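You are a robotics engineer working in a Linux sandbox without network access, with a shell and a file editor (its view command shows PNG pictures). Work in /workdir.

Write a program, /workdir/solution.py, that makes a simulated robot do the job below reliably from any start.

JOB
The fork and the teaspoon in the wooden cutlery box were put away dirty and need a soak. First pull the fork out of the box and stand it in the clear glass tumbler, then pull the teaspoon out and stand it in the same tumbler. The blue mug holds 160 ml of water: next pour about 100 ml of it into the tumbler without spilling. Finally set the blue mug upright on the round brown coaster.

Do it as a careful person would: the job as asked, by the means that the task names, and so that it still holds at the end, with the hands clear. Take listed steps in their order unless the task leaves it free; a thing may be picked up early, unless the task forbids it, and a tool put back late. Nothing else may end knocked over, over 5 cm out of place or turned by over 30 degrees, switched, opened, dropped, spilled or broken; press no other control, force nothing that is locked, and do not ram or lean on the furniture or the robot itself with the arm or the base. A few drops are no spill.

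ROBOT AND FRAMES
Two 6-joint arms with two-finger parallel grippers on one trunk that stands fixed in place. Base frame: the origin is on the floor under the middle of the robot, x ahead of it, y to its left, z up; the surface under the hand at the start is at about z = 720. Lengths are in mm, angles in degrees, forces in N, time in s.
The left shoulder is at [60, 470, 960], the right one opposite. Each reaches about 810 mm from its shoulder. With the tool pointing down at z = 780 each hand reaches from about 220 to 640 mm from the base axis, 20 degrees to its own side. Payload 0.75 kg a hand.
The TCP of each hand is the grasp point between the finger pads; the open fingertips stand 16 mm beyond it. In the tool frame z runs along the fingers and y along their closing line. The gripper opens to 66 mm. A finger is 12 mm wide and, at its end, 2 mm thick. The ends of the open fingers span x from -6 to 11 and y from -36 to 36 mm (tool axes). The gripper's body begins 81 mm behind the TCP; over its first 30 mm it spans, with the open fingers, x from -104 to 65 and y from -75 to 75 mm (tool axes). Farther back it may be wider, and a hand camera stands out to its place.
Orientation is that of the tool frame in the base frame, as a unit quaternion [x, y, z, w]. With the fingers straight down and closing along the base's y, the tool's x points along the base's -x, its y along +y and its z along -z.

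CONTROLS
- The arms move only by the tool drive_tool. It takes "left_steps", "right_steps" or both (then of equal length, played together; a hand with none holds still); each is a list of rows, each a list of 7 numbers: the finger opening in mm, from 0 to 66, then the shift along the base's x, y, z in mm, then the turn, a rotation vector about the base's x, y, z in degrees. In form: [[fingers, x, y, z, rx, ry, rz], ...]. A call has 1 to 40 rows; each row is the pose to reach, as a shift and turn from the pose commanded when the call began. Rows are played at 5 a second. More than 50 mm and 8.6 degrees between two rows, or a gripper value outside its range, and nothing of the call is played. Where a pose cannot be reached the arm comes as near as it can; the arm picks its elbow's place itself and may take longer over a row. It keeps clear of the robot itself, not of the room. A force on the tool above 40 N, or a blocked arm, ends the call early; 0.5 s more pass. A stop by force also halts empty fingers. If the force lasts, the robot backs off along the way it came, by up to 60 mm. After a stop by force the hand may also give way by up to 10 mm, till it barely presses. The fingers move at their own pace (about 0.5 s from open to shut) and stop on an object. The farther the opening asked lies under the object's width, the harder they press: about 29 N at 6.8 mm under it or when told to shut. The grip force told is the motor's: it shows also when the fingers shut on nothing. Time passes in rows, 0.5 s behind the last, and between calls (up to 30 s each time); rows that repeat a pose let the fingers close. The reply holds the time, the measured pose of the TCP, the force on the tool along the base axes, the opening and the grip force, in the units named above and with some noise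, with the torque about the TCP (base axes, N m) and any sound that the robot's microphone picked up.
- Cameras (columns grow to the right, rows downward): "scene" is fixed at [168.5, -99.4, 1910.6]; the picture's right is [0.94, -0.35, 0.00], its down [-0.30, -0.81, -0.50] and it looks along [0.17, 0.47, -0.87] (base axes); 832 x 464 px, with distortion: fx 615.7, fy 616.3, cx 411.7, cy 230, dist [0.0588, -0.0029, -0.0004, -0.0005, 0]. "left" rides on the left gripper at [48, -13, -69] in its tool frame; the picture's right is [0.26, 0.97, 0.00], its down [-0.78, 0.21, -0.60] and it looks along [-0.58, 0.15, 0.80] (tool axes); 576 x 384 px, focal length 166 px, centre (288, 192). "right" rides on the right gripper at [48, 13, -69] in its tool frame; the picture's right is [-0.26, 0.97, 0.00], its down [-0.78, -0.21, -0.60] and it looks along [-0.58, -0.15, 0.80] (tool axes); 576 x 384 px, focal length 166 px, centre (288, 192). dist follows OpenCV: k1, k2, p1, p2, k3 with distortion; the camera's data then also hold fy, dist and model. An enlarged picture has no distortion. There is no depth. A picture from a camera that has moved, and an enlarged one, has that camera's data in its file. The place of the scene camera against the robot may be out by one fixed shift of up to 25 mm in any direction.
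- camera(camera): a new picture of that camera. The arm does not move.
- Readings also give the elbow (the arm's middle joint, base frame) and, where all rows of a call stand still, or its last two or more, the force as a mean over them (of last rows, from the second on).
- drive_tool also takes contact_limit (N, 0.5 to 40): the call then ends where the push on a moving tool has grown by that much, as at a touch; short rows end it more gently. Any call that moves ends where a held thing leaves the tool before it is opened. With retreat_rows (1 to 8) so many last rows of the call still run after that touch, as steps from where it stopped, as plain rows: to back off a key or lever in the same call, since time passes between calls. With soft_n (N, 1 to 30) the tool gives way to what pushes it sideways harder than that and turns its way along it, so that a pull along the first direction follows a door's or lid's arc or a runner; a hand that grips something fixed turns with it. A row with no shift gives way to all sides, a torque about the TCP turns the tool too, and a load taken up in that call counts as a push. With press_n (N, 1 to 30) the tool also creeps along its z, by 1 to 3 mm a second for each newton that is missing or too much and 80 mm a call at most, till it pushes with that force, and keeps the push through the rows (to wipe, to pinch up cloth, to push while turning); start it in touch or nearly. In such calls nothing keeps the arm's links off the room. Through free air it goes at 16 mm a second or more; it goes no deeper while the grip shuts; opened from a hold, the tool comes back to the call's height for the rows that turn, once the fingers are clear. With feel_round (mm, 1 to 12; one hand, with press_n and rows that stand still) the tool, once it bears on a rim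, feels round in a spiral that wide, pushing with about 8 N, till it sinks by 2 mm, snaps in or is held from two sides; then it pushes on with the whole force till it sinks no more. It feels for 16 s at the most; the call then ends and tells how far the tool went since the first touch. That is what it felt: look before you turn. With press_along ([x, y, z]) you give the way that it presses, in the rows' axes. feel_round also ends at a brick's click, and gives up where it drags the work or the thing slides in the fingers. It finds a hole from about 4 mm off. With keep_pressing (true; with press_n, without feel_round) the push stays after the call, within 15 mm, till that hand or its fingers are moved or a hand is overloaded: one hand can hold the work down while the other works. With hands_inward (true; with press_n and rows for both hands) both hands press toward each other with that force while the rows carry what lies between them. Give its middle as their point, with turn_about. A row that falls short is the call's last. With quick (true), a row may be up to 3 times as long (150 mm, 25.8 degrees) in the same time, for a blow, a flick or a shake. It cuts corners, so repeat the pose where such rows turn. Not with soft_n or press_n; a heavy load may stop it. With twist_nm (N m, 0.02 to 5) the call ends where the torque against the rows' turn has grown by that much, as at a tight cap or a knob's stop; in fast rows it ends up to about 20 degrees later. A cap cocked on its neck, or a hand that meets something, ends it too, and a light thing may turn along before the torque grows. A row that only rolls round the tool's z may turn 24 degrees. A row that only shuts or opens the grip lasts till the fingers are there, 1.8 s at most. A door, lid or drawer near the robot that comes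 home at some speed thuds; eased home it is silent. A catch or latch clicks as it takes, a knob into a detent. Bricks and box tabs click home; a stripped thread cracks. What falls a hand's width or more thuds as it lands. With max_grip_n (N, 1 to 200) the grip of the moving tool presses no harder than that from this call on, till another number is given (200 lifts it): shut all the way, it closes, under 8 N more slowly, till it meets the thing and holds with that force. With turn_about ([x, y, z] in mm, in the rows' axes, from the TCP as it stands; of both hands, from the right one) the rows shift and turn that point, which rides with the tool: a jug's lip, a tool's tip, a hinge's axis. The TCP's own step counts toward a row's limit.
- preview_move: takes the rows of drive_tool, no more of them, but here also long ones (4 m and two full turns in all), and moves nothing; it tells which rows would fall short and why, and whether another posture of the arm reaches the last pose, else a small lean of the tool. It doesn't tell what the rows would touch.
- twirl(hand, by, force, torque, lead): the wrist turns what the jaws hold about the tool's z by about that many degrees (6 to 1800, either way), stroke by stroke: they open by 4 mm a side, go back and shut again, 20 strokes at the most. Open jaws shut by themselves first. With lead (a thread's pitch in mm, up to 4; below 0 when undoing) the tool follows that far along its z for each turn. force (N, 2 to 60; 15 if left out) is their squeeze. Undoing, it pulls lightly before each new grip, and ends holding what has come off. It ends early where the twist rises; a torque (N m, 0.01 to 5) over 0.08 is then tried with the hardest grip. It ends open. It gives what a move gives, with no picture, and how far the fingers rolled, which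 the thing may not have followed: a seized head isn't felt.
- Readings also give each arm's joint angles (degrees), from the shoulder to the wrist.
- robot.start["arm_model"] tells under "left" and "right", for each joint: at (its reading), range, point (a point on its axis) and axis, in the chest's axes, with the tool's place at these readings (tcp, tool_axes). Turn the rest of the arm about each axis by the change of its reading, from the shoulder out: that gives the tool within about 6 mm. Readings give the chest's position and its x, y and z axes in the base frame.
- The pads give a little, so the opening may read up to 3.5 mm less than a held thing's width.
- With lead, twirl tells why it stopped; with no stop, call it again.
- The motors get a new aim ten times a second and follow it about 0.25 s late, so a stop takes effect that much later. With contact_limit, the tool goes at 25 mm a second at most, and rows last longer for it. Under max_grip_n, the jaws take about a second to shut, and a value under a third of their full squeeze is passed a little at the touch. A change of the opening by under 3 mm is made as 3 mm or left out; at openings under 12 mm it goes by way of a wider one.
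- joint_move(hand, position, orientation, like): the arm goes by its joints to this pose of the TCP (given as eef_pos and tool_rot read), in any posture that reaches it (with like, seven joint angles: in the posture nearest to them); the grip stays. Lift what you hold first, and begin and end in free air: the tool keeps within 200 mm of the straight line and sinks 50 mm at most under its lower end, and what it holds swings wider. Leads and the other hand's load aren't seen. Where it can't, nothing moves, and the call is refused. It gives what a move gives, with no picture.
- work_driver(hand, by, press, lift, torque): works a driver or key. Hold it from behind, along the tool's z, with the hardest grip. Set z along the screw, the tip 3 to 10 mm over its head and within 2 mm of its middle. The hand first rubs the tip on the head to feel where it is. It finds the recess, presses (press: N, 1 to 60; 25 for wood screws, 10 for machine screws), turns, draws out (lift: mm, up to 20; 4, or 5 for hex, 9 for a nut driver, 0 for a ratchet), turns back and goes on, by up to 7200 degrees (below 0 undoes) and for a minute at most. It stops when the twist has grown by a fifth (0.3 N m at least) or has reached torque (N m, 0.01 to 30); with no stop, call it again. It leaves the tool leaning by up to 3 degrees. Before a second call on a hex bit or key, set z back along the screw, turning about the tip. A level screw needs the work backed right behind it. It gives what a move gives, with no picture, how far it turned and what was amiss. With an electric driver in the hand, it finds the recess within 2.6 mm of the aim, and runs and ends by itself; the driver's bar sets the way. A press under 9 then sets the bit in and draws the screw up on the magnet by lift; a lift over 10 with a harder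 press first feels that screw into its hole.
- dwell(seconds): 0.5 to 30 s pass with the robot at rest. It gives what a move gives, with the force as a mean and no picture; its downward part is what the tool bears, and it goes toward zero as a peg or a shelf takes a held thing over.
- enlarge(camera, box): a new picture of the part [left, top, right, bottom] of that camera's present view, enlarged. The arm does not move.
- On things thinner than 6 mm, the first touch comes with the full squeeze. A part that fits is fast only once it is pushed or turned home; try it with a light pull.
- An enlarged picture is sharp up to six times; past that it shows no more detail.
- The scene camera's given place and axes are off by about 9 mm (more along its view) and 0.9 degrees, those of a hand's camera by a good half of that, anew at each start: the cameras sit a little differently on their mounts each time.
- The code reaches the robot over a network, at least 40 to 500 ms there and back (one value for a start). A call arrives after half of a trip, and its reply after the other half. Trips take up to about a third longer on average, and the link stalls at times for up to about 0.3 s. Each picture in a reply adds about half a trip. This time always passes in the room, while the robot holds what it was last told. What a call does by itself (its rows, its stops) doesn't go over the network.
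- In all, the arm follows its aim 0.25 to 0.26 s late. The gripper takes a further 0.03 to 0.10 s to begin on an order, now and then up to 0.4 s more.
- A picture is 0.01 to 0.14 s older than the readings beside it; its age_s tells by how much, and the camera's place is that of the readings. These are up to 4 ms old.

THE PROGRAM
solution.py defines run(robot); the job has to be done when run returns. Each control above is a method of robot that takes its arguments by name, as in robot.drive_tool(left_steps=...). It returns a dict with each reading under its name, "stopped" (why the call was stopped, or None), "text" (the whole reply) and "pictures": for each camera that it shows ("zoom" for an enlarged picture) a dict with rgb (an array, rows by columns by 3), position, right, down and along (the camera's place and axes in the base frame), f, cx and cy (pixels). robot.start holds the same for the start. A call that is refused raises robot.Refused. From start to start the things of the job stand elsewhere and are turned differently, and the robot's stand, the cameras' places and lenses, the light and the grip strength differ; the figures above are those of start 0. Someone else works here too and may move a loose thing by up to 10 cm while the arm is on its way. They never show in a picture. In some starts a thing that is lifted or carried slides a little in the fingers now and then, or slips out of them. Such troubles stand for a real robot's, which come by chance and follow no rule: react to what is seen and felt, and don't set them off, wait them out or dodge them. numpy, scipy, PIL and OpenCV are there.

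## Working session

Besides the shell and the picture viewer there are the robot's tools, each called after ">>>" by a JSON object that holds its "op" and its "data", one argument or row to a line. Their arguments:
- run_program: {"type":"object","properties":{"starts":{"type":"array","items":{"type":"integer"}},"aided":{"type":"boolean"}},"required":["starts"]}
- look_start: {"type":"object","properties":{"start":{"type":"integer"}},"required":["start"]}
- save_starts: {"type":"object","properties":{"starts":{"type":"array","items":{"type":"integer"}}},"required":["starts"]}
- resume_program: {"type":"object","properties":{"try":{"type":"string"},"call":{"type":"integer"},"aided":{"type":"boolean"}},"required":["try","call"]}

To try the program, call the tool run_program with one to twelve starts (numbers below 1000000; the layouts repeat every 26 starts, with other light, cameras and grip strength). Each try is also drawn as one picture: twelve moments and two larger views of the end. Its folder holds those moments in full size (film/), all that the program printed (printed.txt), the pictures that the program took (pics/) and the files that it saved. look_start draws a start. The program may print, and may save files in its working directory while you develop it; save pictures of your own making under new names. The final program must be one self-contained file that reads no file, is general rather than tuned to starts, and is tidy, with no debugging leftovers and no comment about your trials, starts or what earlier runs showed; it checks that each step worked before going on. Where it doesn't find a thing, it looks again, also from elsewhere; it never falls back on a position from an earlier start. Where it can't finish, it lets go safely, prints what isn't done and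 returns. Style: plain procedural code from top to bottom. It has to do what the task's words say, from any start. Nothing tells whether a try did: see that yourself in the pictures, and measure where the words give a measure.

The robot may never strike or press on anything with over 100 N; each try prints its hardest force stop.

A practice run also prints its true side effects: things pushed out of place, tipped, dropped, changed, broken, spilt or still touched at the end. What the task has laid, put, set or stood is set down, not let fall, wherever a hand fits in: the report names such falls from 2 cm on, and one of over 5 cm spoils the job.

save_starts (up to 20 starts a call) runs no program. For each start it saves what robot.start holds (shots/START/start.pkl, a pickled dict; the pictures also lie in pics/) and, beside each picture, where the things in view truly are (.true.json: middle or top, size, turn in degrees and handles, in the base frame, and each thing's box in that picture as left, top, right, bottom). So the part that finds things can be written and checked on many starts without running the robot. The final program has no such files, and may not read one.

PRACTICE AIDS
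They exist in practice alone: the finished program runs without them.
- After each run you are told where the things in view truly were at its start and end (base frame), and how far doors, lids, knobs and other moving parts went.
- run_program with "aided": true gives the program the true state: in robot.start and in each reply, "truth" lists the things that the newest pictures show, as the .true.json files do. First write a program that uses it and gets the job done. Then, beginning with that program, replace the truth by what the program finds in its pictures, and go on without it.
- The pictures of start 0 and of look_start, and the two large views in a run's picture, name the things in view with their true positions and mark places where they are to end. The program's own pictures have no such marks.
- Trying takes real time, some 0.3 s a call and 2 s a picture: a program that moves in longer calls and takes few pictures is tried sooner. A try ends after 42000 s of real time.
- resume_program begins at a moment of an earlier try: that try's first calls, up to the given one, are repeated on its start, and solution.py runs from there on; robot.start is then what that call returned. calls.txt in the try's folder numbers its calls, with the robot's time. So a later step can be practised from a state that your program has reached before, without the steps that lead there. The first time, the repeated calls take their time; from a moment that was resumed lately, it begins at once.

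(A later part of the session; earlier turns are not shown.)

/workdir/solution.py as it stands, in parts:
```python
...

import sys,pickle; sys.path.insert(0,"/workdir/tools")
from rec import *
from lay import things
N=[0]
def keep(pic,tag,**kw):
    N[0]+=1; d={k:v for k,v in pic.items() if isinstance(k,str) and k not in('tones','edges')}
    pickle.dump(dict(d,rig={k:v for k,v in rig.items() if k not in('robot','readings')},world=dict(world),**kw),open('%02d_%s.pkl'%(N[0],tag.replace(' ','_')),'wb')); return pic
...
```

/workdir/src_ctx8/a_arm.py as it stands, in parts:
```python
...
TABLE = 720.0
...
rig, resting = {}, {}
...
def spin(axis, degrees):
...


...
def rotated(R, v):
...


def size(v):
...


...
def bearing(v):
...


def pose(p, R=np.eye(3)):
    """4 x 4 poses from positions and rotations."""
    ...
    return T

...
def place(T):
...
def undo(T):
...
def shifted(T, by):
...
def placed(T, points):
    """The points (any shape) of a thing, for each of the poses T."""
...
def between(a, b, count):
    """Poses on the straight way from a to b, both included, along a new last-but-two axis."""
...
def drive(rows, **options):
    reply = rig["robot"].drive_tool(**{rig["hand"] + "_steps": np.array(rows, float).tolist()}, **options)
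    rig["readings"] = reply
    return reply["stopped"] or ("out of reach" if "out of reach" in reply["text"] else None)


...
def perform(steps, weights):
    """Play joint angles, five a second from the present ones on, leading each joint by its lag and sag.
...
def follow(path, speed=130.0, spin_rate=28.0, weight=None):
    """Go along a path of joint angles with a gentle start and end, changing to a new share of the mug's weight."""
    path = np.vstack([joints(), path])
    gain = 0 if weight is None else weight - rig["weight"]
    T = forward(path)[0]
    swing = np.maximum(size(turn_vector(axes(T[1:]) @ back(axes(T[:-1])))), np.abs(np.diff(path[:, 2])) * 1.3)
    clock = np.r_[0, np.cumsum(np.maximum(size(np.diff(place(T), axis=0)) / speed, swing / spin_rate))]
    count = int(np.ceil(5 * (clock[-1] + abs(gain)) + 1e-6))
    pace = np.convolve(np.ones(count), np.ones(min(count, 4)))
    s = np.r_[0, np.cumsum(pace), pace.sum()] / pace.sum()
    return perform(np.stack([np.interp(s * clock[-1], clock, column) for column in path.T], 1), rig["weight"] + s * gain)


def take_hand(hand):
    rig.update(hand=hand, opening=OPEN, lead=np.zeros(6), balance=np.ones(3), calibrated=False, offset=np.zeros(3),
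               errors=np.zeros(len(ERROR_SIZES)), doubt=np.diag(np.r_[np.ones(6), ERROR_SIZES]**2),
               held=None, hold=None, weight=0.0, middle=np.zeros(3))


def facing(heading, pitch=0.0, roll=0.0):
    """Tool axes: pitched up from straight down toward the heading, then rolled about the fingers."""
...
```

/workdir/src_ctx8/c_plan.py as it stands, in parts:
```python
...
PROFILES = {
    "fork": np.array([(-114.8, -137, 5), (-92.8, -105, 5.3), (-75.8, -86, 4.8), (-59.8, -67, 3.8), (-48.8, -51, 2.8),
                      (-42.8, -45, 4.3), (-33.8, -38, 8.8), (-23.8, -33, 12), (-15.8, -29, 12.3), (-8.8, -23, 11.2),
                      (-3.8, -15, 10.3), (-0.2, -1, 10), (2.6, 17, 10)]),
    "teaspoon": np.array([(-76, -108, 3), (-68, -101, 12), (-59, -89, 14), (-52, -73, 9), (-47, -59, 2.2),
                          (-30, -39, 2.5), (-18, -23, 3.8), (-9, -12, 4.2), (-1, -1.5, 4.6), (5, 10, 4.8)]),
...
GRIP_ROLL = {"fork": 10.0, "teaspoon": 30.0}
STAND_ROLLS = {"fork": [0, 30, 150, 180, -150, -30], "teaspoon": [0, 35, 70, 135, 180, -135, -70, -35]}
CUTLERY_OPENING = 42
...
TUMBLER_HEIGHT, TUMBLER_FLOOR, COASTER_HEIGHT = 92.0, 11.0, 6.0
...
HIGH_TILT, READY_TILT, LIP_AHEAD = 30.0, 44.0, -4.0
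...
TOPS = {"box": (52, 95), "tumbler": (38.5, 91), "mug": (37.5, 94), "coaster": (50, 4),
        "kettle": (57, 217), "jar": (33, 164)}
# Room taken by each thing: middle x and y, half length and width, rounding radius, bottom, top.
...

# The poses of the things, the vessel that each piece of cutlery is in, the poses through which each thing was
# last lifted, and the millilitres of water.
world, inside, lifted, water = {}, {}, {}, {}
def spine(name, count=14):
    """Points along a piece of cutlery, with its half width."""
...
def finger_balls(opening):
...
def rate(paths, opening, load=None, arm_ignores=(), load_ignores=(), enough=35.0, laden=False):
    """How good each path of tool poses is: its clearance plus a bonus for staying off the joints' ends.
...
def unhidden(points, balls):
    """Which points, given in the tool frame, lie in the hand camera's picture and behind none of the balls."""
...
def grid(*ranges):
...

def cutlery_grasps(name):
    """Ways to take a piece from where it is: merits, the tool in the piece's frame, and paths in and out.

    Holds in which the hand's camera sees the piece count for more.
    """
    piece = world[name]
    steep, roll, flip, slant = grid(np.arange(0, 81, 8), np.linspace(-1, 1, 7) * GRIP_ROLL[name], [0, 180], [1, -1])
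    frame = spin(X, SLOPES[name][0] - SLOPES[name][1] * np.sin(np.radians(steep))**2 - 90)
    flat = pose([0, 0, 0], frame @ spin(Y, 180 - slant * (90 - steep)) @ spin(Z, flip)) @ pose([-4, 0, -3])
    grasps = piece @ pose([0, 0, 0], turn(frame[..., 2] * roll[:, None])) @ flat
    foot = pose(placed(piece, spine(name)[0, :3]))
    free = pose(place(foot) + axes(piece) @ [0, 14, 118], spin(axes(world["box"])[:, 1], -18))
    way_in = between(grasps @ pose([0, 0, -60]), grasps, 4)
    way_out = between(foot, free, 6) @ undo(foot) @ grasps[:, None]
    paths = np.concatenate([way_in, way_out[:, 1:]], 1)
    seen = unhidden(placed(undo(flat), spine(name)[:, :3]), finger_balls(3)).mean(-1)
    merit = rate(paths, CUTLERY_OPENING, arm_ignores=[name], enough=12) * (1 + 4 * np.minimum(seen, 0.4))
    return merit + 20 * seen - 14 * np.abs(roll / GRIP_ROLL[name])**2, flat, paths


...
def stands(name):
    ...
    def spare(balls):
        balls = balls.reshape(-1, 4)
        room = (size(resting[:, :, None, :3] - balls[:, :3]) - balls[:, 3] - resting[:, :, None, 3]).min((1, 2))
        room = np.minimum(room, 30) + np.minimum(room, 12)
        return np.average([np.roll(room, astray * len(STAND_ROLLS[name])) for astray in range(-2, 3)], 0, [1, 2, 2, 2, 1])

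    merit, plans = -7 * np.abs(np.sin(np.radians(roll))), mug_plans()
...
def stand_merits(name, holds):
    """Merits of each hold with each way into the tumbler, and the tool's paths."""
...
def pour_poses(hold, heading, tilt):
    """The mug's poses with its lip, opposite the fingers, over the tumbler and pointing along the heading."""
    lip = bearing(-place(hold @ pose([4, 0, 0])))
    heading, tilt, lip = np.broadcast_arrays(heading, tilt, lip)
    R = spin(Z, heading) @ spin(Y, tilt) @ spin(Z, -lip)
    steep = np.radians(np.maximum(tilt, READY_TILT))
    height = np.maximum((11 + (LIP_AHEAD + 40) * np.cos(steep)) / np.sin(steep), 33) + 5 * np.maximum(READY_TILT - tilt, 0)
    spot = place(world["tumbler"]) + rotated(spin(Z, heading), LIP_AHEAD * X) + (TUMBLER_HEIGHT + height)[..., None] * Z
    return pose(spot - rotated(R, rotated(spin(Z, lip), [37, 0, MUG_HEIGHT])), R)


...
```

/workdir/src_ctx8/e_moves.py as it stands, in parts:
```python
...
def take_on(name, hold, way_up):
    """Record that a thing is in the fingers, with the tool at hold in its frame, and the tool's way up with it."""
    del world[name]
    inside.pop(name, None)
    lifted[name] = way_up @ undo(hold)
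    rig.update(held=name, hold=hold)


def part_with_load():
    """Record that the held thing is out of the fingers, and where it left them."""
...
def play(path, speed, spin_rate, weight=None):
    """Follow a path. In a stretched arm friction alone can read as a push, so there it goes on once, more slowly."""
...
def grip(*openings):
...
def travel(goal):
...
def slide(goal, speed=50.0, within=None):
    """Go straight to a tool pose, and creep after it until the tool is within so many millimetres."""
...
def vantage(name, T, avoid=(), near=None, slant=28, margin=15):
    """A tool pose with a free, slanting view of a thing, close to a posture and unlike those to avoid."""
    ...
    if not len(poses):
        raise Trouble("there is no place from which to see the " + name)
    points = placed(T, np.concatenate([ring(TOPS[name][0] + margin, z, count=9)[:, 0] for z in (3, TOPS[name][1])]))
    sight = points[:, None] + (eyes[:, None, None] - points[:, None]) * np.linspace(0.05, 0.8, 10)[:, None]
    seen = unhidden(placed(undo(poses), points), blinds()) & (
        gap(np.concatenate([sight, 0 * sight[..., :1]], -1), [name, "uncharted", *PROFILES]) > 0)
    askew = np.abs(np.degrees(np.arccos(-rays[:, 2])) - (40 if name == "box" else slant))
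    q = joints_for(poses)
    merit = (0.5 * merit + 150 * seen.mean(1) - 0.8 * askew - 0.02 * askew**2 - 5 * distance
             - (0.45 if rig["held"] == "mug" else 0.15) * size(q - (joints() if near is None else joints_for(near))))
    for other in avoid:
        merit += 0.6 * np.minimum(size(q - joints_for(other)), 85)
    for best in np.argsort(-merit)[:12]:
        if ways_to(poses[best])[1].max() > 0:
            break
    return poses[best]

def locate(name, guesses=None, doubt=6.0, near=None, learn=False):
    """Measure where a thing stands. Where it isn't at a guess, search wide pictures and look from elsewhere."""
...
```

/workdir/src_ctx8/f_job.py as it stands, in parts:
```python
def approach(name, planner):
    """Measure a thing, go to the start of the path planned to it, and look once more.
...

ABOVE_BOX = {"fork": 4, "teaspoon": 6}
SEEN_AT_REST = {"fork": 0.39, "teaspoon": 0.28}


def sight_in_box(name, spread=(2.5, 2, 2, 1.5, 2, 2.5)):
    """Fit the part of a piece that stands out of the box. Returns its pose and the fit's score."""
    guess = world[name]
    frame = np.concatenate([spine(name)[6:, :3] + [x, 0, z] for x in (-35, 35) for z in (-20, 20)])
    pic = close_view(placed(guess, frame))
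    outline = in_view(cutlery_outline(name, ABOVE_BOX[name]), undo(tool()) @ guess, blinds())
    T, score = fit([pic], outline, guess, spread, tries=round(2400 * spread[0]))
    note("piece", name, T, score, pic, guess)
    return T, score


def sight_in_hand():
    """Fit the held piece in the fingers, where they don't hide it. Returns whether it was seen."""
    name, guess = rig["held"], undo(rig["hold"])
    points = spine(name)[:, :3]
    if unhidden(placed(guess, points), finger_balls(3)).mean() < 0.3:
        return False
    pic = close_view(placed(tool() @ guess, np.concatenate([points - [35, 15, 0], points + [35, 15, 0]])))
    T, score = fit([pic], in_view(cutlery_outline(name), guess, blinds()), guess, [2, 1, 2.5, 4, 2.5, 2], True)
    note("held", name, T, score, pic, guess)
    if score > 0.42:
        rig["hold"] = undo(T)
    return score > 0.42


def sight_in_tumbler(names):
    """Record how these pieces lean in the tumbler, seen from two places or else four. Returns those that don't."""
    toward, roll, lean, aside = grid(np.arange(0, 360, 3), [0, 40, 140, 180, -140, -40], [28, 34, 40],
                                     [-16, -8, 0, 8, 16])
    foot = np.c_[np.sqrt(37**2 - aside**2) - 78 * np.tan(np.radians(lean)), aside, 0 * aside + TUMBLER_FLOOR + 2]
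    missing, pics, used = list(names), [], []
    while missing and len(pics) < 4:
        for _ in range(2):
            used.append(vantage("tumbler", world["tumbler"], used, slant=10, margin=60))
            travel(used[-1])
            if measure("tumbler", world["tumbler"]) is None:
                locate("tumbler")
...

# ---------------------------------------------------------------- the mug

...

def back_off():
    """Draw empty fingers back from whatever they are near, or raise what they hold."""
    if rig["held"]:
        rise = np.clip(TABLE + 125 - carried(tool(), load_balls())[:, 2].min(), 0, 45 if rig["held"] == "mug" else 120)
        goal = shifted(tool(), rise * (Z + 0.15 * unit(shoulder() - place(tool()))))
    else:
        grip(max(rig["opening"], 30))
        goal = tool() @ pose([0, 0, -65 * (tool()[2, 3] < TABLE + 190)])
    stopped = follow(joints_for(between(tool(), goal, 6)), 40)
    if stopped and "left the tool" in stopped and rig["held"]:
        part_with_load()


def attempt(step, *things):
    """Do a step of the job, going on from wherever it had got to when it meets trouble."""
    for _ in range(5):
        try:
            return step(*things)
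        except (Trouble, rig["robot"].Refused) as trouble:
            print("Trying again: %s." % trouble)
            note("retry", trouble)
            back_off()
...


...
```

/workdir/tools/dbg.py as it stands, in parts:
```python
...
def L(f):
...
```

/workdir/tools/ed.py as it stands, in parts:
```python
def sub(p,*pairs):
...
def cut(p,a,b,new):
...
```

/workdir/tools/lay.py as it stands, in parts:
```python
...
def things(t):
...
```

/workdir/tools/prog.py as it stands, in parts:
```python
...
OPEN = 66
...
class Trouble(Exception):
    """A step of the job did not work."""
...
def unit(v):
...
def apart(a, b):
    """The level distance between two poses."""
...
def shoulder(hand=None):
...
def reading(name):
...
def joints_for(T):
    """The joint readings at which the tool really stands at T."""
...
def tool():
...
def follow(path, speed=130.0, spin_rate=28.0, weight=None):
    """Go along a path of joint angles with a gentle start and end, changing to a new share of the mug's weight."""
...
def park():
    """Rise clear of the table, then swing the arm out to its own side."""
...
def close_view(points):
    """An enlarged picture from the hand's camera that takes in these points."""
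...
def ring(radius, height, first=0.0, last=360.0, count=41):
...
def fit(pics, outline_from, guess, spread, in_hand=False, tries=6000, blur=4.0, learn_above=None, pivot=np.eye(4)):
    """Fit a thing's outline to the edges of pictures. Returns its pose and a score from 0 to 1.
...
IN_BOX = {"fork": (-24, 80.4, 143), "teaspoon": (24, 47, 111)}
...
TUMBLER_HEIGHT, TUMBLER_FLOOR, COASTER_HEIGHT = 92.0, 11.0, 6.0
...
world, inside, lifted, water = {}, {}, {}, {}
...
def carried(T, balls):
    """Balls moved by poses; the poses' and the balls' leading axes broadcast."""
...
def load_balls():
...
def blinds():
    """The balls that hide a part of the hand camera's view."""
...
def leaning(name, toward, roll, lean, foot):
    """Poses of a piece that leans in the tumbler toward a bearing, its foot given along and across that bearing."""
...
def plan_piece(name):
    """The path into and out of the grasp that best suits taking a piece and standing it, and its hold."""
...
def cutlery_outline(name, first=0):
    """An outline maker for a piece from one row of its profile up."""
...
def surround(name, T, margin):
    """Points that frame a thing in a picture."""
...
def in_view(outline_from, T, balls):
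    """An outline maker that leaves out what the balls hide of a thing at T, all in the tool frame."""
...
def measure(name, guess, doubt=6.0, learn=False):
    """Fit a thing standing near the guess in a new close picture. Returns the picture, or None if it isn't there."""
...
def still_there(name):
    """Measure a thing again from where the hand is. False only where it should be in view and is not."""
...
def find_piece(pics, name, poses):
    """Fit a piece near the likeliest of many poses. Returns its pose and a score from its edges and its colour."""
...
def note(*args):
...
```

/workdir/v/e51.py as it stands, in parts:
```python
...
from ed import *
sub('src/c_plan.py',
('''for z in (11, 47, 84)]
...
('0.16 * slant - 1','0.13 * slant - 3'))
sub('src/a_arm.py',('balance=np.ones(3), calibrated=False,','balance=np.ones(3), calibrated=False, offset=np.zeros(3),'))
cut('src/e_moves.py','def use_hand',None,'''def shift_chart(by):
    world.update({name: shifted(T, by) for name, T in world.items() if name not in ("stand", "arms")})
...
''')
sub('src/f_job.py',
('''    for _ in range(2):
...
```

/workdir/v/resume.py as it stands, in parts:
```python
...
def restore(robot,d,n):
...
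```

```bash
cd /workdir && python3 - <<'E'
import sys; sys.path.insert(0,'tools')
from ed import *
sub('src/a_arm.py',
('''    rig["readings"] = reply
    return''','''    rig.update(readings=reply, thud=rig["thud"] or "thud" in str(reply.get("heard")))
    return'''),
('held=None, hold=None, weight=0.0, middle=np.zeros(3))','held=None, hold=None, weight=0.0, middle=np.zeros(3), thud=False)'),
('''    return perform(np.stack([np.interp(s * clock[-1], clock, column) for column in path.T], 1), rig["weight"] + s * gain)''',
'''    steps = np.stack([np.interp(s * clock[-1], clock, column) for column in path.T], 1)
    return perform(steps, rig["weight"] + s * gain)'''))

sub('src/c_plan.py',
('''        "kettle": (57, 217), "jar": (33, 164)}''','''        "kettle": (57, 217), "jar": (33, 164), "bare spot": (90, 4)}'''),
('''# The poses of the things, the vessel that each piece of cutlery is in, the poses through which each thing was
# last lifted, and the millilitres of water.''','''# The poses of the things, what each piece of cutlery is in or on, the poses through which each thing was last
# lifted, and the millilitres of water.'''),
('''def cutlery_grasps(name):
    """Ways to take a piece from where it is: merits, the tool in the piece's frame, and paths in and out.

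    Holds in which the hand's camera sees the piece count for more.
    """
    piece = world[name]
''','''def grasps_in_box(name):
    """Grasps by the faces of a piece that stands in the box, the ways out with it, and their merits."""
    piece = world[name]
'''),
('''    way_in = between(grasps @ pose([0, 0, -60]), grasps, 4)
    way_out = between(foot, free, 6) @ undo(foot) @ grasps[:, None]
    paths = np.concatenate([way_in, way_out[:, 1:]], 1)
    seen = unhidden(placed(undo(flat), spine(name)[:, :3]), finger_balls(3)).mean(-1)
    merit = rate(paths, CUTLERY_OPENING, arm_ignores=[name], enough=12) * (1 + 4 * np.minimum(seen, 0.4))
    return merit + 20 * seen - 14 * np.abs(roll / GRIP_ROLL[name])**2, flat, paths
''','''    return flat, between(foot, free, 6) @ undo(foot) @ grasps[:, None], -14 * (roll / GRIP_ROLL[name])**2


def grasps_on_table(name):
    """Grasps by the edges of a piece that lies on the table, near its top, the ways up with it, and their merits."""
    line = placed(world[name], spine(name)[:, :3])
    slant, flip = grid([0, 10, 20, 30], [0, 180])
    tips = pose([*line[11, :2], TABLE], facing(bearing(line[0] - line[11]), slant, flip))
    grasps = tips @ pose([-4, 0, -17])
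    return undo(world[name]) @ grasps, between(grasps, shifted(grasps, 130 * Z), 6), -0.8 * slant


def cutlery_grasps(name):
    """Ways to take a piece from where it is: merits, the tool in the piece's frame, and paths in and out.

    Holds in which the hand's camera sees the piece count for more.
    """
    holds, ways_out, worth = grasps_in_box(name) if inside[name] == "box" else grasps_on_table(name)
    paths = np.concatenate([between(ways_out[:, 0] @ pose([0, 0, -60]), ways_out[:, 0], 4), ways_out[:, 1:]], 1)
    seen = unhidden(placed(undo(holds), spine(name)[:, :3]), finger_balls(3)).mean(-1)
    merit = rate(paths, CUTLERY_OPENING, arm_ignores=[name, "table"], enough=12) * (1 + 4 * np.minimum(seen, 0.4))
    return merit + 20 * seen + worth, holds, paths


def lying(name, spot, reach):
    """Poses of a piece that lies on the table, either side up, with its middle within reach of a spot."""
    points = spine(name, 60)[:, :3]
    chord = points[-1] - points[0]
    R = spin(Y, [[0], [180]]) @ spin(X, np.arange(-12, 13) - np.degrees(np.arctan2(chord[2], chord[1])))
    lowest = rotated(R[:, :, None], points - points.mean(0))[..., 2].min(-1)
    flat = pose(np.outer(1 - lowest.max(1), Z), R[[0, 1], lowest.argmax(1)]) @ pose(-points.mean(0))
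    heading, across, along = grid(np.arange(0, 360, 4), np.arange(-reach, reach, 4), np.arange(-reach, reach, 7))
    poses = pose([*spot[:2], TABLE], spin(Z, heading)) @ pose(np.c_[across, along, 0 * along]) @ flat[along % 2]
    return poses[np.hypot(across, along) < reach]
'''),
('''        return np.average([np.roll(room, astray * len(STAND_ROLLS[name])) for astray in range(-2, 3)], 0, [1, 2, 2, 2, 1])
''','''        astray = [np.roll(room, steps * len(STAND_ROLLS[name])) for steps in range(-2, 3)]
        return np.average(astray, 0, [1, 2, 2, 2, 1])
'''),
('''    height = np.maximum((11 + (LIP_AHEAD + 40) * np.cos(steep)) / np.sin(steep), 33) + 5 * np.maximum(READY_TILT - tilt, 0)
    spot = place(world["tumbler"]) + rotated(spin(Z, heading), LIP_AHEAD * X) + (TUMBLER_HEIGHT + height)[..., None] * Z
''','''    over_rim = np.maximum((11 + (LIP_AHEAD + 40) * np.cos(steep)) / np.sin(steep), 33)
    height = TUMBLER_HEIGHT + over_rim + 5 * np.maximum(READY_TILT - tilt, 0)
    spot = place(world["tumbler"]) + rotated(spin(Z, heading), LIP_AHEAD * X) + height[..., None] * Z
'''))
E
python3 tools/build.py && python3 - <<'E'
import sys; sys.path.insert(0,'/workdir/tools')
from dbg import *
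import time
p=L(glob.glob('/workdir/runs/039_start95/30_*')[0])
for n in PROFILES:
    t=time.time(); P=lying(n,np.array([400,0,0.]),170); print(n,len(P),time.time()-t)
    P=lying(n,np.array([400,0,0.]),14)
    for T in P[:2]: print(placed(T,spine(n)[:,:3])[:,2]-720)
    print(spine(n)[:,3], size(spine(n)[:,:3]-spine(n)[-1,:3]))
E
python3 tools/look2.py 3 0.8 039_95:31,35,39,43,45,54
```

```text
fork 290880 0.22475862503051758
[ 4.4  3.4  2.3  2.2  3.2  3.7  3.9  2.9  5.2 10.8 16.1 15.   8.6  1. ]
[ 2.4  4.5  6.6  7.7  7.9  8.4  9.3 11.4 10.1  5.6  1.3  3.3 10.8 19.3]
[ 5.   5.1  5.2  5.2  4.9  4.3  3.6  2.8  6.7 11.6 11.7 10.3 10.  10. ] [193.6 178.3 162.9 147.6 132.2 116.9 101.5  86.2  71.1  57.6  45.   30.7  15.4   0. ]
teaspoon 290880 0.1427905559539795
[6.7 9.  9.1 7.4 4.8 1.6 1.5 2.3 2.8 2.8 3.2 3.6 3.5 1.7]
[4.8 1.9 1.3 2.4 4.4 7.  6.5 5.2 4.2 3.5 2.5 1.5 1.1 2.3]
[ 3.  12.1 13.5 11.8  8.4  3.3  2.3  2.4  2.8  3.5  4.   4.3  4.6  4.8] [143.1 132.4 121.3 110.3  99.3  88.6  77.6  66.5  55.4  44.3  33.2  22.2  11.1   0. ]
```

View /workdir/v/a.png

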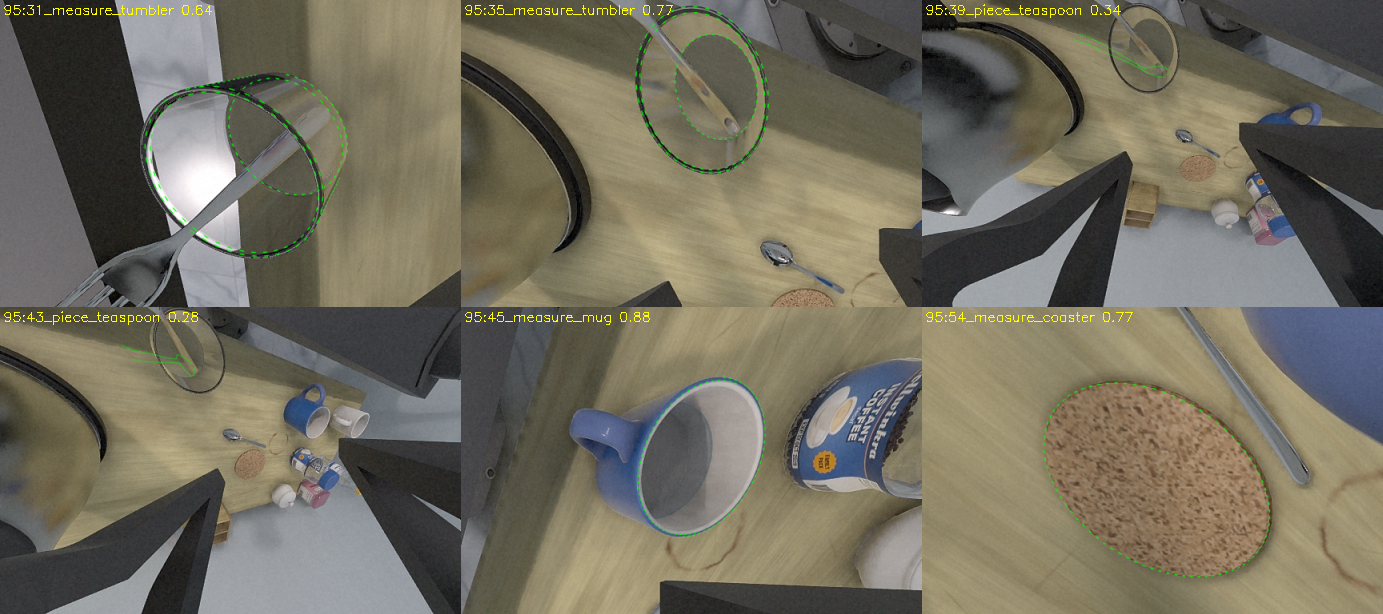

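```bash
cd /workdir && python3 - <<'E'
import sys; sys.path.insert(0,'tools')
from ed import *
sub('src/e_moves.py',
('    rig.update(held=name, hold=hold)','    rig.update(held=name, hold=hold, thud=False)'),
('merit = (0.5 * merit + 150 * seen.mean(1) - 0.8','merit = (0.5 * merit + (105 + 3 * margin) * seen.mean(1) - 0.8'))
cut('src/f_job.py','ABOVE_BOX = {','# ---------------------------------------------------------------- the mug','''ABOVE_BOX = {"fork": 4, "teaspoon": 6}
SEEN_AT_REST = 0.5


def sight_piece(name, spread=(2.5, 2, 2, 1.5, 2, 2.5)):
    """Fit a piece that lies on the table, or its part that stands out of the box. Returns its pose and a score."""
    guess = world[name]
    frame = np.concatenate([spine(name)[6:, :3] + [x, 0, z] for x in (-35, 35) for z in (-20, 20)])
    pic = close_view(placed(guess, frame))
    outline = in_view(cutlery_outline(name, ABOVE_BOX[name]), undo(tool()) @ guess, blinds())
    T, score = fit([pic], outline, guess, spread, tries=round(2400 * spread[0]))
    note("piece", name, T, score, pic, guess)
    return T, score


def sight_in_hand():
    """Fit the held piece in the fingers, where they don't hide it. Returns whether it was seen there.

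    It counts as lost where it is plainly missing from the picture, or is not seen and something was heard to fall.
    """
    name, guess, score = rig["held"], undo(rig["hold"]), None
    points = spine(name)[:, :3]
    if unhidden(placed(guess, points), finger_balls(3)).mean() > 0.3:
        pic = close_view(placed(tool() @ guess, np.concatenate([points - [35, 15, 0], points + [35, 15, 0]])))
        T, score = fit([pic], in_view(cutlery_outline(name), guess, blinds()), guess, [2, 1.5, 2.5, 4, 3, 2], True)
        note("held", name, T, score, pic, guess)
        if score > 0.42:
            rig.update(hold=undo(T), thud=False)
            return True
    if rig["thud"] or (score is not None and score < 0.3):
        part_with_load()
        raise Trouble("the %s is not in the fingers" % name)
    return False


def sight_in_tumbler(names):
    """Record how these pieces lean in the tumbler, seen from two places or else four. Returns those that don't."""
    toward, roll, lean, aside = grid(np.arange(0, 360, 3), [0, 40, 140, 180, -140, -40], [28, 34, 40],
                                     [-16, -8, 0, 8, 16])
    foot = np.c_[np.sqrt(37**2 - aside**2) - 78 * np.tan(np.radians(lean)), aside, 0 * aside + TUMBLER_FLOOR + 2]
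    missing, pics, used = list(names), [], []
    while missing and len(pics) < 4:
        for _ in range(2):
            used.append(vantage("tumbler", world["tumbler"], used, slant=10, margin=60))
            travel(used[-1])
            if measure("tumbler", world["tumbler"]) is None:
                locate("tumbler")
            pics.append(close_view(surround("tumbler", shifted(world["tumbler"], 55 * Z), 58)))
        for name in list(missing):
            T, score = find_piece(pics[-2:], name, leaning(name, toward, roll, lean, foot))
            if score > SEEN_AT_REST:
                world[name], inside[name] = T, "tumbler"
                missing.remove(name)
    return missing


def sight_on_table(name, spot, used):
    """Look for a piece on the table around a spot, then closely at the best match. Records it if both views agree."""
    for reach, enough in ((168, 0.4), (14, SEEN_AT_REST)):
        middle = pose([*spot[:2], TABLE])
        used.append(vantage("bare spot", middle, used[-1:], slant=10, margin=reach / 3))
        travel(used[-1])
        pic = close_view(placed(middle, ring(100 + reach / 2, 0)[:, 0]))
        T, score = find_piece([pic], name, lying(name, spot, reach))
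        if score < enough:
            return False
        spot = placed(T, spine(name)[:, :3]).mean(0)
    world[name], inside[name] = T, "table"
    return True


def search_piece(name):
    """Find a piece that has left the fingers: in the box, on the table along its way, or in the tumbler."""
    world[name] = world["box"] @ pose(IN_BOX[name])
    locate("box")
    T, score = sight_piece(name, (9, 4, 4, 3, 6, 15))
    if score > 0.5:
        world[name], inside[name] = T, "box"
        return
    del world[name]
    start, end, used = place(world["box"]), place(world["tumbler"]), []
    if any(sight_on_table(name, start + share * (end - start), used) for share in (0.3, 0.8)):
        return
    if not sight_in_tumbler([name]):
        return
    aside = 150 * unit(np.cross(end - start, Z))
    if not any(sight_on_table(name, start + share * (end - start) + side * aside, used)
               for share in (0.3, 0.8) for side in (1, -1)):
        raise Trouble("the %s was not found" % name)


def reach_into_box(name):
    """Bring the open fingers round a piece in the box. Returns the tool's way out with it, and the hold."""
    path, hold = approach("box", lambda: plan_piece(name))
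    note("grasp", name, joints_for(path[3]), "steep", np.degrees(np.arcsin(np.hypot(hold[1, 2], hold[2, 2]))).round())
    T, score = sight_piece(name)
    if score < 0.42:
        other, better = sight_piece(name, (9, 4, 4, 3, 6, 15))
        if better > max(0.42, score + 0.1):
            world[name] = other
            raise Trouble("the %s has shifted in the box" % name)
    if score < 0.35:
        del inside[name]
        raise Trouble("the %s is not in the box" % name)
    path = shifted(path, place(T) - place(world[name]))
    slide(path[3], 40, 1.5)
    return path[3:], hold


def reach_onto_table(name):
    """Set the open fingertips on the table astride a piece. Returns the tool's way up with it, and the hold."""
    path, hold = plan_piece(name)
    travel(path[0])
    T, score = sight_piece(name, (5, 3, 3, 3, 3, 3))
    if score < 0.35:
        del inside[name]
        raise Trouble("the %s is not where it lay" % name)
    path = shifted(path, (place(T @ hold) - place(path[3])) * [1, 1, 0])
    slide(path[2], 40, 1.5)
    slide(shifted(path[3], -9 * Z), 15)
    note("pressed", place(tool()) - place(path[3]), np.round(reading("force")))
    return path[3:], hold


def take_piece(name):
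    grip(CUTLERY_OPENING)
    source = inside[name]
    way_out, hold = reach_into_box(name) if source == "box" else reach_onto_table(name)
    grip(20 if source == "box" else 34, 0)
    take_on(name, hold, way_out)
    play(joints_for(way_out[1:]), 60, 20)
    note("lifted", reading("grip_width"), reading("finger_force"), place(tool()) - place(way_out[-1]))
    if not sight_in_hand() and source == "box":
        world[name], inside[name] = lifted[name][0], "box"
        locate("box")
        if sight_piece(name)[1] > 0.5:
            rig.update(held=None, hold=None)
            raise Trouble("the fingers missed the " + name)
        take_on(name, hold, way_out)


def release_piece():
    part_with_load()
    grip(*np.linspace(reading("grip_width") + 12, 36, 3))
    slide(tool() @ pose([0, 0, -60]), 50)
    grip(OPEN)


def stand_piece(name):
    """Take a piece, stand it in the tumbler and see that it stays there. One that slipped out is looked for first."""
    if not rig["held"] and name not in inside:
        search_piece(name)
    if inside.get(name) == "tumbler":
        return
    if not rig["held"]:
        take_piece(name)
    path = approach("tumbler", plan_stand)[0]
    foot = spine(name)[0, :3]
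    planned = placed(path @ undo(rig["hold"]), foot)
    sight_in_hand()
    path = shifted(path, planned - placed(path @ undo(rig["hold"]), foot))
    note("stand", name, joints_for(path[-1]))
    play(joints_for(path[:-1]), 50, 20)
    slide(path[-1], 35, 2.5)
    note("snap", "down", world["tumbler"], "tumbler")
    sight_in_hand()
    if not still_there("tumbler") or apart(tool() @ undo(rig["hold"]) @ pose(foot), world["tumbler"]) > 48:
        play(joints_for(path[::-1]), 50, 20)
        raise Trouble("the %s went past the tumbler" % name)
    release_piece()
    if name in sight_in_tumbler([piece for piece in PROFILES if piece == name or inside.get(piece) == "tumbler"]):
        raise Trouble("the %s does not stand in the tumbler" % name)


''')
cut('src/f_job.py','def back_off','def attempt','''def back_off():
    """Raise what the fingers hold, or open them and draw them back where they are among the things."""
    if rig["held"]:
        rise = np.clip(TABLE + 125 - carried(tool(), load_balls())[:, 2].min(), 0, 45 if rig["held"] == "mug" else 120)
        goal = shifted(tool(), rise * (Z + 0.15 * unit(shoulder() - place(tool()))))
    elif tool()[2, 3] < TABLE + 190:
        grip(max(rig["opening"], 34))
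        goal = tool() @ pose([0, 0, -65])
    else:
        return
    stopped = follow(joints_for(between(tool(), goal, 6)), 40)
    if stopped and "left the tool" in stopped and rig["held"]:
        part_with_load()


''')
E
cat > tools/build.py <<'E'
"build.py [extra.py|final] -> prog.py (all src parts) and a dev or final solution.py"
import glob,sys,ast,re
src=''.join(open(f).read() for f in sorted(glob.glob('/workdir/src/[a-z]_*.py')))
open('/workdir/tools/prog.py','w').write(src)
def is_note(n):
    if isinstance(n,ast.FunctionDef): return n.name=='note'
    if isinstance(n,ast.For): return all(is_note(b) for b in n.body)
    if not isinstance(n,ast.Expr): return False
    v=n.value.body if isinstance(n.value,ast.IfExp) else n.value
    return isinstance(v,ast.Call) and getattr(v.func,'id','')=='note'
def final():
    drop={i for n in ast.walk(ast.parse(src)) if is_note(n) for i in range(n.lineno,n.end_lineno+1)}
    return re.sub(r'\n{4,}','\n\n\n',''.join(l for i,l in enumerate(src.splitlines(True),1) if i not in drop))
open('/workdir/tools/final.py','w').write(final())
if len(sys.argv)>1 and sys.argv[1]=='final': open('/workdir/solution.py','w').write(final())
elif len(sys.argv)>1:
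    open('/workdir/solution.py','w').write(src+'\n\nimport sys,pickle; sys.path.insert(0,"/workdir/tools")\nfrom rec import *\nfrom lay import things\n'+open(sys.argv[1]).read())
E
cat > v/exp21.py <<'E'
exec(open('/workdir/v/dev.py').read())
import glob,os
exec(open('/workdir/v/resume.py').read())
def _run(robot):
    restore(robot,'039_start95',30)
    inside['fork']='tumbler'
    rig['thud']='thud' in str(robot.start.get('heard'))
    attempt(stand_piece,'teaspoon')
    print(inside)
    park()
E
python3 tools/build.py v/exp21.py && awk 'length>120{print FILENAME": "FNR}' tools/final.py; wc -l tools/final.py; grep -c note tools/final.py
```

```text
tools/final.py: 1493
tools/final.py: 1702
1719 tools/final.py
0
```

>>> {"op": "resume_program", "data": {
  "try": "039_start95",
  "call": 108
}}

```text
start 95: the program ran to its end; ended at 236 s after 22 calls; force stops 0; side effects: spoon was dropped, not set down; picture: runs/040_start95/film.png
truly, at the start (base frame, mm): fork middle [587.0, -173.0, 804.0], turned 89.0 degrees; tumbler middle [234.0, -227.0, 766.0], turned 61.0 degrees; teaspoon middle [633.0, -188.0, 784.0], turned -93.0 degrees; mug middle [283.0, 47.0, 767.0], turned -177.0 degrees; coaster middle [459.0, -63.0, 723.0], turned 52.0 degrees; kettle lid middle [350.0, -432.0, 935.0], turned to -0.0 degrees (shut 0.0, open 82.0); lid middle [448.0, 126.0, 873.0], turned -81.0 degrees; kettle middle [326.0, -444.0, 835.0], turned -151.0 degrees; lid middle [481.0, 265.0, 930.0], turned -91.0 degrees; coffee jar middle [448.0, 126.0, 801.0], turned -81.0 degrees; kettle base middle [352.0, -430.0, 730.0], turned -91.0 degrees; mug middle [301.0, 242.0, 767.0], turned -91.0 degrees; water bottle middle [481.0, 265.0, 826.0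], turned -91.0 degrees; cutlery box middle [609.0, -198.0, 767.0], turned -91.0 degrees; sugar bowl lid middle [592.0, 83.0, 796.0], turned -71.0 degrees
truly, at the end (base frame, mm): fork middle [215.0, -249.0, 809.0], turned -135.0 degrees; tumbler middle [234.0, -227.0, 766.0], turned 61.0 degrees; teaspoon middle [381.0, -89.0, 727.0], turned -108.0 degrees; mug middle [283.0, 47.0, 767.0], turned -177.0 degrees; coaster middle [460.0, -63.0, 723.0], turned 52.0 degrees; lid middle [448.0, 126.0, 873.0], turned -81.0 degrees; kettle lid middle [350.0, -432.0, 935.0], turned to -0.0 degrees (shut 0.0, open 82.0); lid middle [481.0, 265.0, 930.0], turned -91.0 degrees; coffee jar middle [448.0, 126.0, 801.0], turned -81.0 degrees; cutlery box middle [608.0, -197.0, 767.0], turned -93.0 degrees; sugar bowl lid middle [592.0, 83.0, 796.0], turned -71.0 degrees; sugar bowl middle [592.0, 83.0, 752.0], turned -71.0 degrees; kettle middle [326.0, -444.0, 835.0], turned -151.0 degrees; water bottle middle [481.0, 265.0, 826.0], turned -91.0 degrees; mug middle [301.0, 242.0, 767.0], turned -91.0 degrees; kettle base middle [352.0, -430.0, 730.0], turned -91.0 degrees
truly, parts that move: kettle lid turns from 0 (shut) to 82 (open) degrees: -0 at the start, -0 to -0 on the way, -0 at the end
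Trying again: the teaspoon is not in the fingers.
Trying again: the teaspoon cannot be reached.
Trying again: the teaspoon cannot be reached.
Trying again: the teaspoon cannot be reached.
Trying again: the teaspoon cannot be reached.
FAILED Trouble('the teaspoon cannot be reached')
```

```bash
cd /workdir && cat runs/040_start95/log.txt | cut -c1-170 | head -20; python3 tools/look2.py 3 0.8 040_95:1-6
```

```text
  1 c0 t198 plan stand the teaspoon 94.0
  1 c3 t201 measure tumbler 0.64 [ 233.7 -231.1  720.1] moved [ 0.9 -0.7 -1.4] [-0.1 -0.2 -0. ] 
  2 c3 t201 plan stand the teaspoon 94.0
  2 c4 t207 seen tumbler 0.0
  2 c6 t208 held teaspoon 0.04 [5.6 2.9 4.3] moved [ 0.3  1.3 -3.3] [-6.1  0.3  0.2] 
  3 c6 t208 retry the teaspoon is not in the fingers
  3 c9 t213 measure box 0.79 [ 608.4 -204.4  721.3] moved [-2.1  1.6 -0.8] [ 0.4  0.3 -1.9] [-0.3 -0.1 -2.2  1.5  0.1 -0.3]
  4 c11 t215 piece teaspoon 0.33 [ 640.8 -166.1  833.2] moved [ 5.  -6.   0.1] [  3.5   8.8 -77.1] 
  5 c14 t219 piece teaspoon 0.81 [402.7 -34.4 724.1] moved [0. 0. 0.] [0. 0. 0.] 
  6 c17 t227 piece teaspoon 0.80 [400.4 -37.2 720.5] moved [0. 0. 0.] [0. 0. 0.] 
  7 c18 t229 retry the teaspoon cannot be reached
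  7 c19 t231 retry the teaspoon cannot be reached
  7 c20 t232 retry the teaspoon cannot be reached
  7 c21 t234 retry the teaspoon cannot be reached
Traceback (most recent call last):
  File "<string>", line 35, in run
  File "solution.py", line 1761, in _run
    attempt(stand_piece,'teaspoon')
    ~~~~~~~^^^^^^^^^^^^^^^^^^^^^^^^
  File "solution.py", line 1714, in attempt
```

View /workdir/v/a.png

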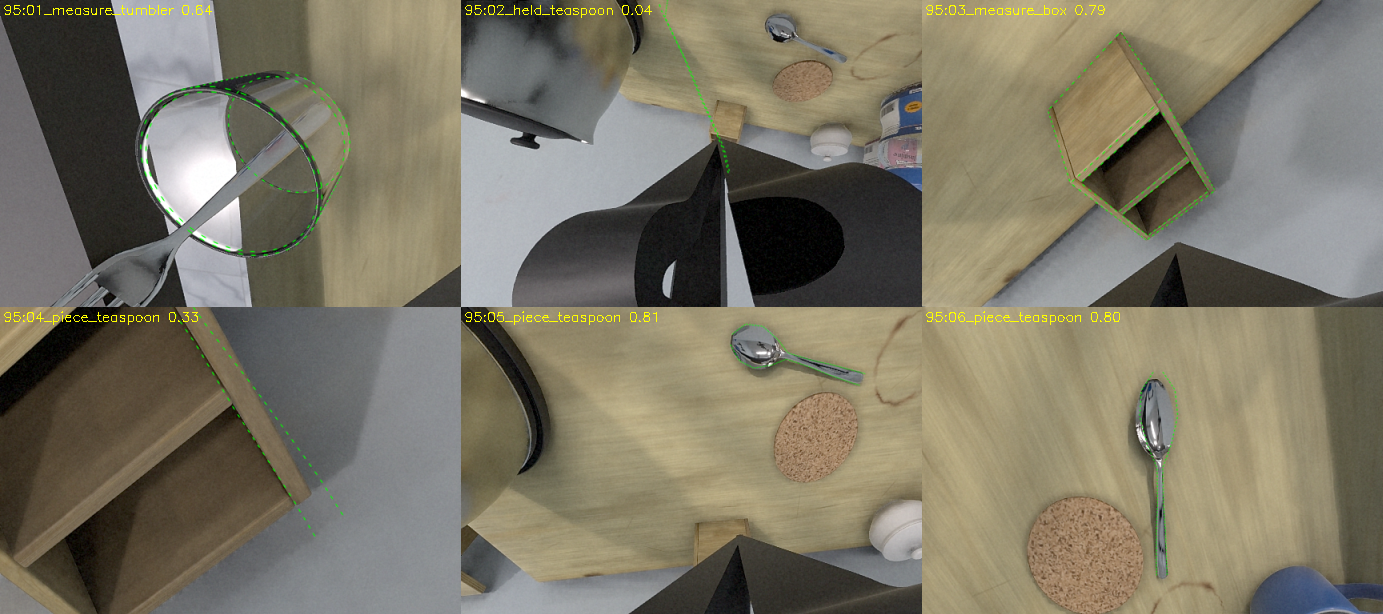

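```bash
cd /workdir && cat > v/t50.py <<'E'
import sys; sys.path.insert(0,'/workdir/tools')
from dbg import *
p=L(glob.glob('/workdir/runs/040_start95/06_*')[0])
n='teaspoon'; world[n]=p['T']; inside.update(fork='tumbler',teaspoon='table')
m,h,P=cutlery_grasps(n); print(m); print(joints_for(P[:,3]))
print(rate(P,26,arm_ignores=[n,'table']), rate(P,42,arm_ignores=[n,'table','coaster']))
s=stand_merits(n,h)[0]; print(s.max(1),(s>-300).sum(1))
print(unhidden(placed(undo(h), spine(n)[:, :3]), finger_balls(3)).mean(-1))
E
python3 v/t50.py
```

```text
[-1568.6 -2421.4 -1576.6 -2429.4 -1584.6 -2437.4 -1592.6 -2615.4]
[[ 51.3  54.   66.7   2.2  58.  162.3]
 [ 51.6  55.6  63.5   2.2  59.7 -17.4]
 [ 52.5  62.7  49.5  -0.7  76.3 164.3]
 [ 52.7  65.1  44.8  -0.6  78.6 -15.6]
 [ 53.5  81.9  12.1  -3.3 104.1 163.9]
 [ 53.6  82.1  12.1  -3.2 103.9 -15.9]
 [ 54.3  83.1  12.1  -5.8 112.6 163.9]
 [ 54.4  83.4  12.1  -5.7 112.4 -15.9]]
[-1000. -1000. -1000. -1000. -1000. -1000. -1000. -1000.] [   30.4    29.1 -1000.  -1000.  -1000.  -1000.  -1000.  -1000. ]
[85.5 85.5 85.5 89.7 89.7 92.4 92.4 94.3] [13 14 19 27 31 45 59 58]
[0.1 0.4 0.1 0.4 0.1 0.4 0.1 0.4]
```

```bash
cd /workdir && python3 - <<'E'
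import sys; sys.path.insert(0,'tools')
from ed import *
sub('src/c_plan.py',
('grid([0, 10, 20, 30], [0, 180])','grid(np.arange(-20, 31, 10), [0, 180])'),
('6), -0.8 * slant','6), -0.8 * np.abs(slant)'),
('''    merit = rate(paths, CUTLERY_OPENING, arm_ignores=[name, "table"], enough=12) * (1 + 4 * np.minimum(seen, 0.4))
    return merit + 20 * seen + worth, holds, paths''','''    merit = rate(paths, CUTLERY_OPENING, arm_ignores=[name, "table", "coaster"], enough=12)
    return merit * (1 + 4 * np.minimum(seen, 0.4)) + 20 * seen + worth, holds, paths'''))
sub('src/f_job.py',
('''def reach_into_box(name):
    """Bring the open fingers round a piece in the box. Returns the tool's way out with it, and the hold."""
''','''def pinch_in_box(name):
    """Shut the fingers on a piece in the box. Returns the tool's way out with it, and the hold."""
    grip(CUTLERY_OPENING)
'''),
('''    slide(path[3], 40, 1.5)
    return''','''    slide(path[3], 40, 1.5)
    grip(20, 0)
    return'''),
('''def reach_onto_table(name):
    """Set the open fingertips on the table astride a piece. Returns the tool's way up with it, and the hold."""
''','''def pinch_on_table(name):
    """Set the fingertips on the table astride a piece and shut them. Returns the tool's way up, and the hold."""
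    grip(2 * spine(name)[11, 3] + 17)
'''),
('''np.round(reading("force")))
    return''','''np.round(reading("force")))
    note("snap", "pressed", world[name], name)
    grip(0)
    return'''),
('''    grip(CUTLERY_OPENING)
    source = inside[name]
    way_out, hold = reach_into_box(name) if source == "box" else reach_onto_table(name)
    grip(20 if source == "box" else 34, 0)
''','''    source = inside[name]
    way_out, hold = pinch_in_box(name) if source == "box" else pinch_on_table(name)
'''))
E
sed -i "s/^def _run(robot):/SNAP=True\ndef _run(robot):/" v/exp21.py; python3 tools/build.py v/exp21.py
```

```text
(no output)
```

>>> {"op": "resume_program", "data": {
  "try": "039_start95",
  "call": 108
}}

```text
start 95: the program ran to its end; ended at 287 s after 55 calls; force stops 0; side effects: none; picture: runs/041_start95/film.png
truly, at the start (base frame, mm): fork middle [587.0, -173.0, 804.0], turned 89.0 degrees; tumbler middle [234.0, -227.0, 766.0], turned 61.0 degrees; teaspoon middle [633.0, -188.0, 784.0], turned -93.0 degrees; mug middle [283.0, 47.0, 767.0], turned -177.0 degrees; coaster middle [459.0, -63.0, 723.0], turned 52.0 degrees; kettle lid middle [350.0, -432.0, 935.0], turned to -0.0 degrees (shut 0.0, open 82.0); lid middle [448.0, 126.0, 873.0], turned -81.0 degrees; kettle middle [326.0, -444.0, 835.0], turned -151.0 degrees; lid middle [481.0, 265.0, 930.0], turned -91.0 degrees; coffee jar middle [448.0, 126.0, 801.0], turned -81.0 degrees; kettle base middle [352.0, -430.0, 730.0], turned -91.0 degrees; mug middle [301.0, 242.0, 767.0], turned -91.0 degrees; water bottle middle [481.0, 265.0, 826.0], turned -91.0 degrees; cutlery box middle [609.0, -198.0, 767.0], turned -91.0 degrees; sugar bowl lid middle [592.0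, 83.0, 796.0], turned -71.0 degrees
truly, at the end (base frame, mm): fork middle [215.0, -249.0, 809.0], turned -135.0 degrees; tumbler middle [234.0, -227.0, 766.0], turned 61.0 degrees; teaspoon middle [266.0, -122.0, 727.0], turned -48.0 degrees; mug middle [283.0, 47.0, 767.0], turned -177.0 degrees; coaster middle [459.0, -63.0, 723.0], turned 52.0 degrees; kettle lid middle [350.0, -432.0, 935.0], turned to -0.0 degrees (shut 0.0, open 82.0); cutlery box middle [608.0, -197.0, 767.0], turned -93.0 degrees; kettle middle [326.0, -444.0, 835.0], turned -151.0 degrees; lid middle [481.0, 265.0, 930.0], turned -91.0 degrees; kettle base middle [352.0, -430.0, 730.0], turned -91.0 degrees; water bottle middle [481.0, 265.0, 826.0], turned -91.0 degrees; mug middle [301.0, 242.0, 767.0], turned -91.0 degrees; sugar bowl lid middle [592.0, 83.0, 796.0], turned -71.0 degrees; lid middle [448.0, 126.0, 873.0], turned -81.0 degrees
truly, parts that move: kettle lid turns from 0 (shut) to 82 (open) degrees: -0 at the start, -0 to -0 on the way, -0 at the end; kettle switch turns from 0 (shut) to 14 (open) degrees: -0 at the start, -0 to -0 on the way, -0 at the end
Trying again: the teaspoon does not stand in the tumbler.
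Trying again: the teaspoon cannot be reached.
Trying again: the teaspoon cannot be reached.
Trying again: the teaspoon cannot be reached.
Trying again: the teaspoon cannot be reached.
FAILED Trouble('the teaspoon cannot be reached')
```

```bash
cd /workdir && cat runs/041_start95/log.txt | cut -c1-170 | grep -v "File\|\^\|~" | head -50; python3 tools/look2.py 4 0.62 041_95:1-12
```

```text
  1 c0 t198 plan stand the teaspoon 94.0
  1 c3 t201 measure tumbler 0.63 [ 233.2 -231.1  720. ] moved [ 0.4 -0.7 -1.5] [-0.2 -0.2 -0. ] 
  2 c3 t201 plan stand the teaspoon 94.0
  2 c4 t207 seen tumbler 0.0
  2 c6 t208 held teaspoon 0.48 [3.9 0.8 3.5] moved [ 0.5  0.6 -0.6] [-0.7 -1.5 -0.2] 
  3 c6 t208 stand teaspoon [ 79.9  16.9 125.3 -53.2  57.8 101.9]
  3 c9 t215 slid [-1.2  0.2 -1.6]
  3 c9 t215 snap down [ 253.3 -184.3  852.1] w 0.0
  5 c14 t218 held teaspoon 0.33 [ 2.7 -0.9  2.8] moved [ 0.1 -0.8  2.1] [14.  -2.2 -0.8] 
  6 c14 t218 seen tumbler 0.65
  6 c16 t219 measure tumbler 0.79 [ 233.7 -230.2  722.1] moved [0.7 0.6 2.1] [-0.1 -0.4 -0. ] 
  7 c22 t230 measure tumbler 0.79 [ 233.5 -229.5  721.5] moved [ 0.5  0.5 -0.6] [ 0.2 -0.8  0. ] 
  8 c27 t239 measure tumbler 0.72 [ 231.1 -228.9  722.2] moved [-1.2  0.9  0.7] [ 0.8  0.6 -0. ] 
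  9 c29 t240 piece fork 0.42 [ 172.2 -296.7  866.5] moved [-3.9  1.5 -0.7] [-0.7  1.8  4.6] 
 10 c29 t240 piece fork 0.65 [ 170.7 -292.9  867.4] moved [0. 0. 0.] [0. 0. 0.] 
 11 c29 t240 piece teaspoon 0.37 [ 255.1 -278.8  846.7] moved [-5.5  0.5  0.9] [-3.8 -1.3  5.6] 
 12 c29 t240 piece teaspoon 0.42 [ 259.7 -280.2  843.8] moved [0. 0. 0.] [0. 0. 0.] 
 13 c32 t249 measure tumbler 0.75 [ 233.3 -229.   721.6] moved [ 1.3  1.3 -0.6] [ 0.7 -0.4  0. ] 
 14 c37 t257 measure tumbler 0.76 [ 233.7 -231.   722.4] moved [ 1.  -0.8  0.8] [-0.3 -0.2 -0. ] 
 15 c39 t259 piece teaspoon 0.39 [ 234.2 -175.9  853.1] moved [ 1.7  1.2 -1.2] [-1.4  0.3  0.2] 
 16 c39 t259 piece teaspoon 0.45 [ 235.7 -174.1  852.6] moved [0. 0. 0.] [0. 0. 0.] 
 17 c39 t259 retry the teaspoon does not stand in the tumbler
 17 c42 t264 measure box 0.76 [ 608.7 -204.3  721. ] moved [-1.7  1.7 -1. ] [ 0.5  0.3 -1.6] [-0.3 -0.1 -2.2  1.5  0.1 -0.3]
 18 c44 t266 piece teaspoon 0.13 [ 647.2 -162.1  835.9] moved [11.3 -1.8  2.8] [-1.7 -2.5 13.2] 
 19 c47 t270 piece teaspoon 0.48 [ 600.4 -322.   721.9] moved [0. 0. 0.] [0. 0. 0.] 
 20 c50 t278 piece teaspoon 0.51 [ 549.6 -235.8  724.2] moved [0. 0. 0.] [0. 0. 0.] 
 21 c51 t280 retry the teaspoon cannot be reached
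 21 c52 t282 retry the teaspoon cannot be reached
 21 c53 t283 retry the teaspoon cannot be reached
 21 c54 t285 retry the teaspoon cannot be reached
Traceback (most recent call last):
<run_path>.Trouble: the teaspoon cannot be reached

cpu 13
```

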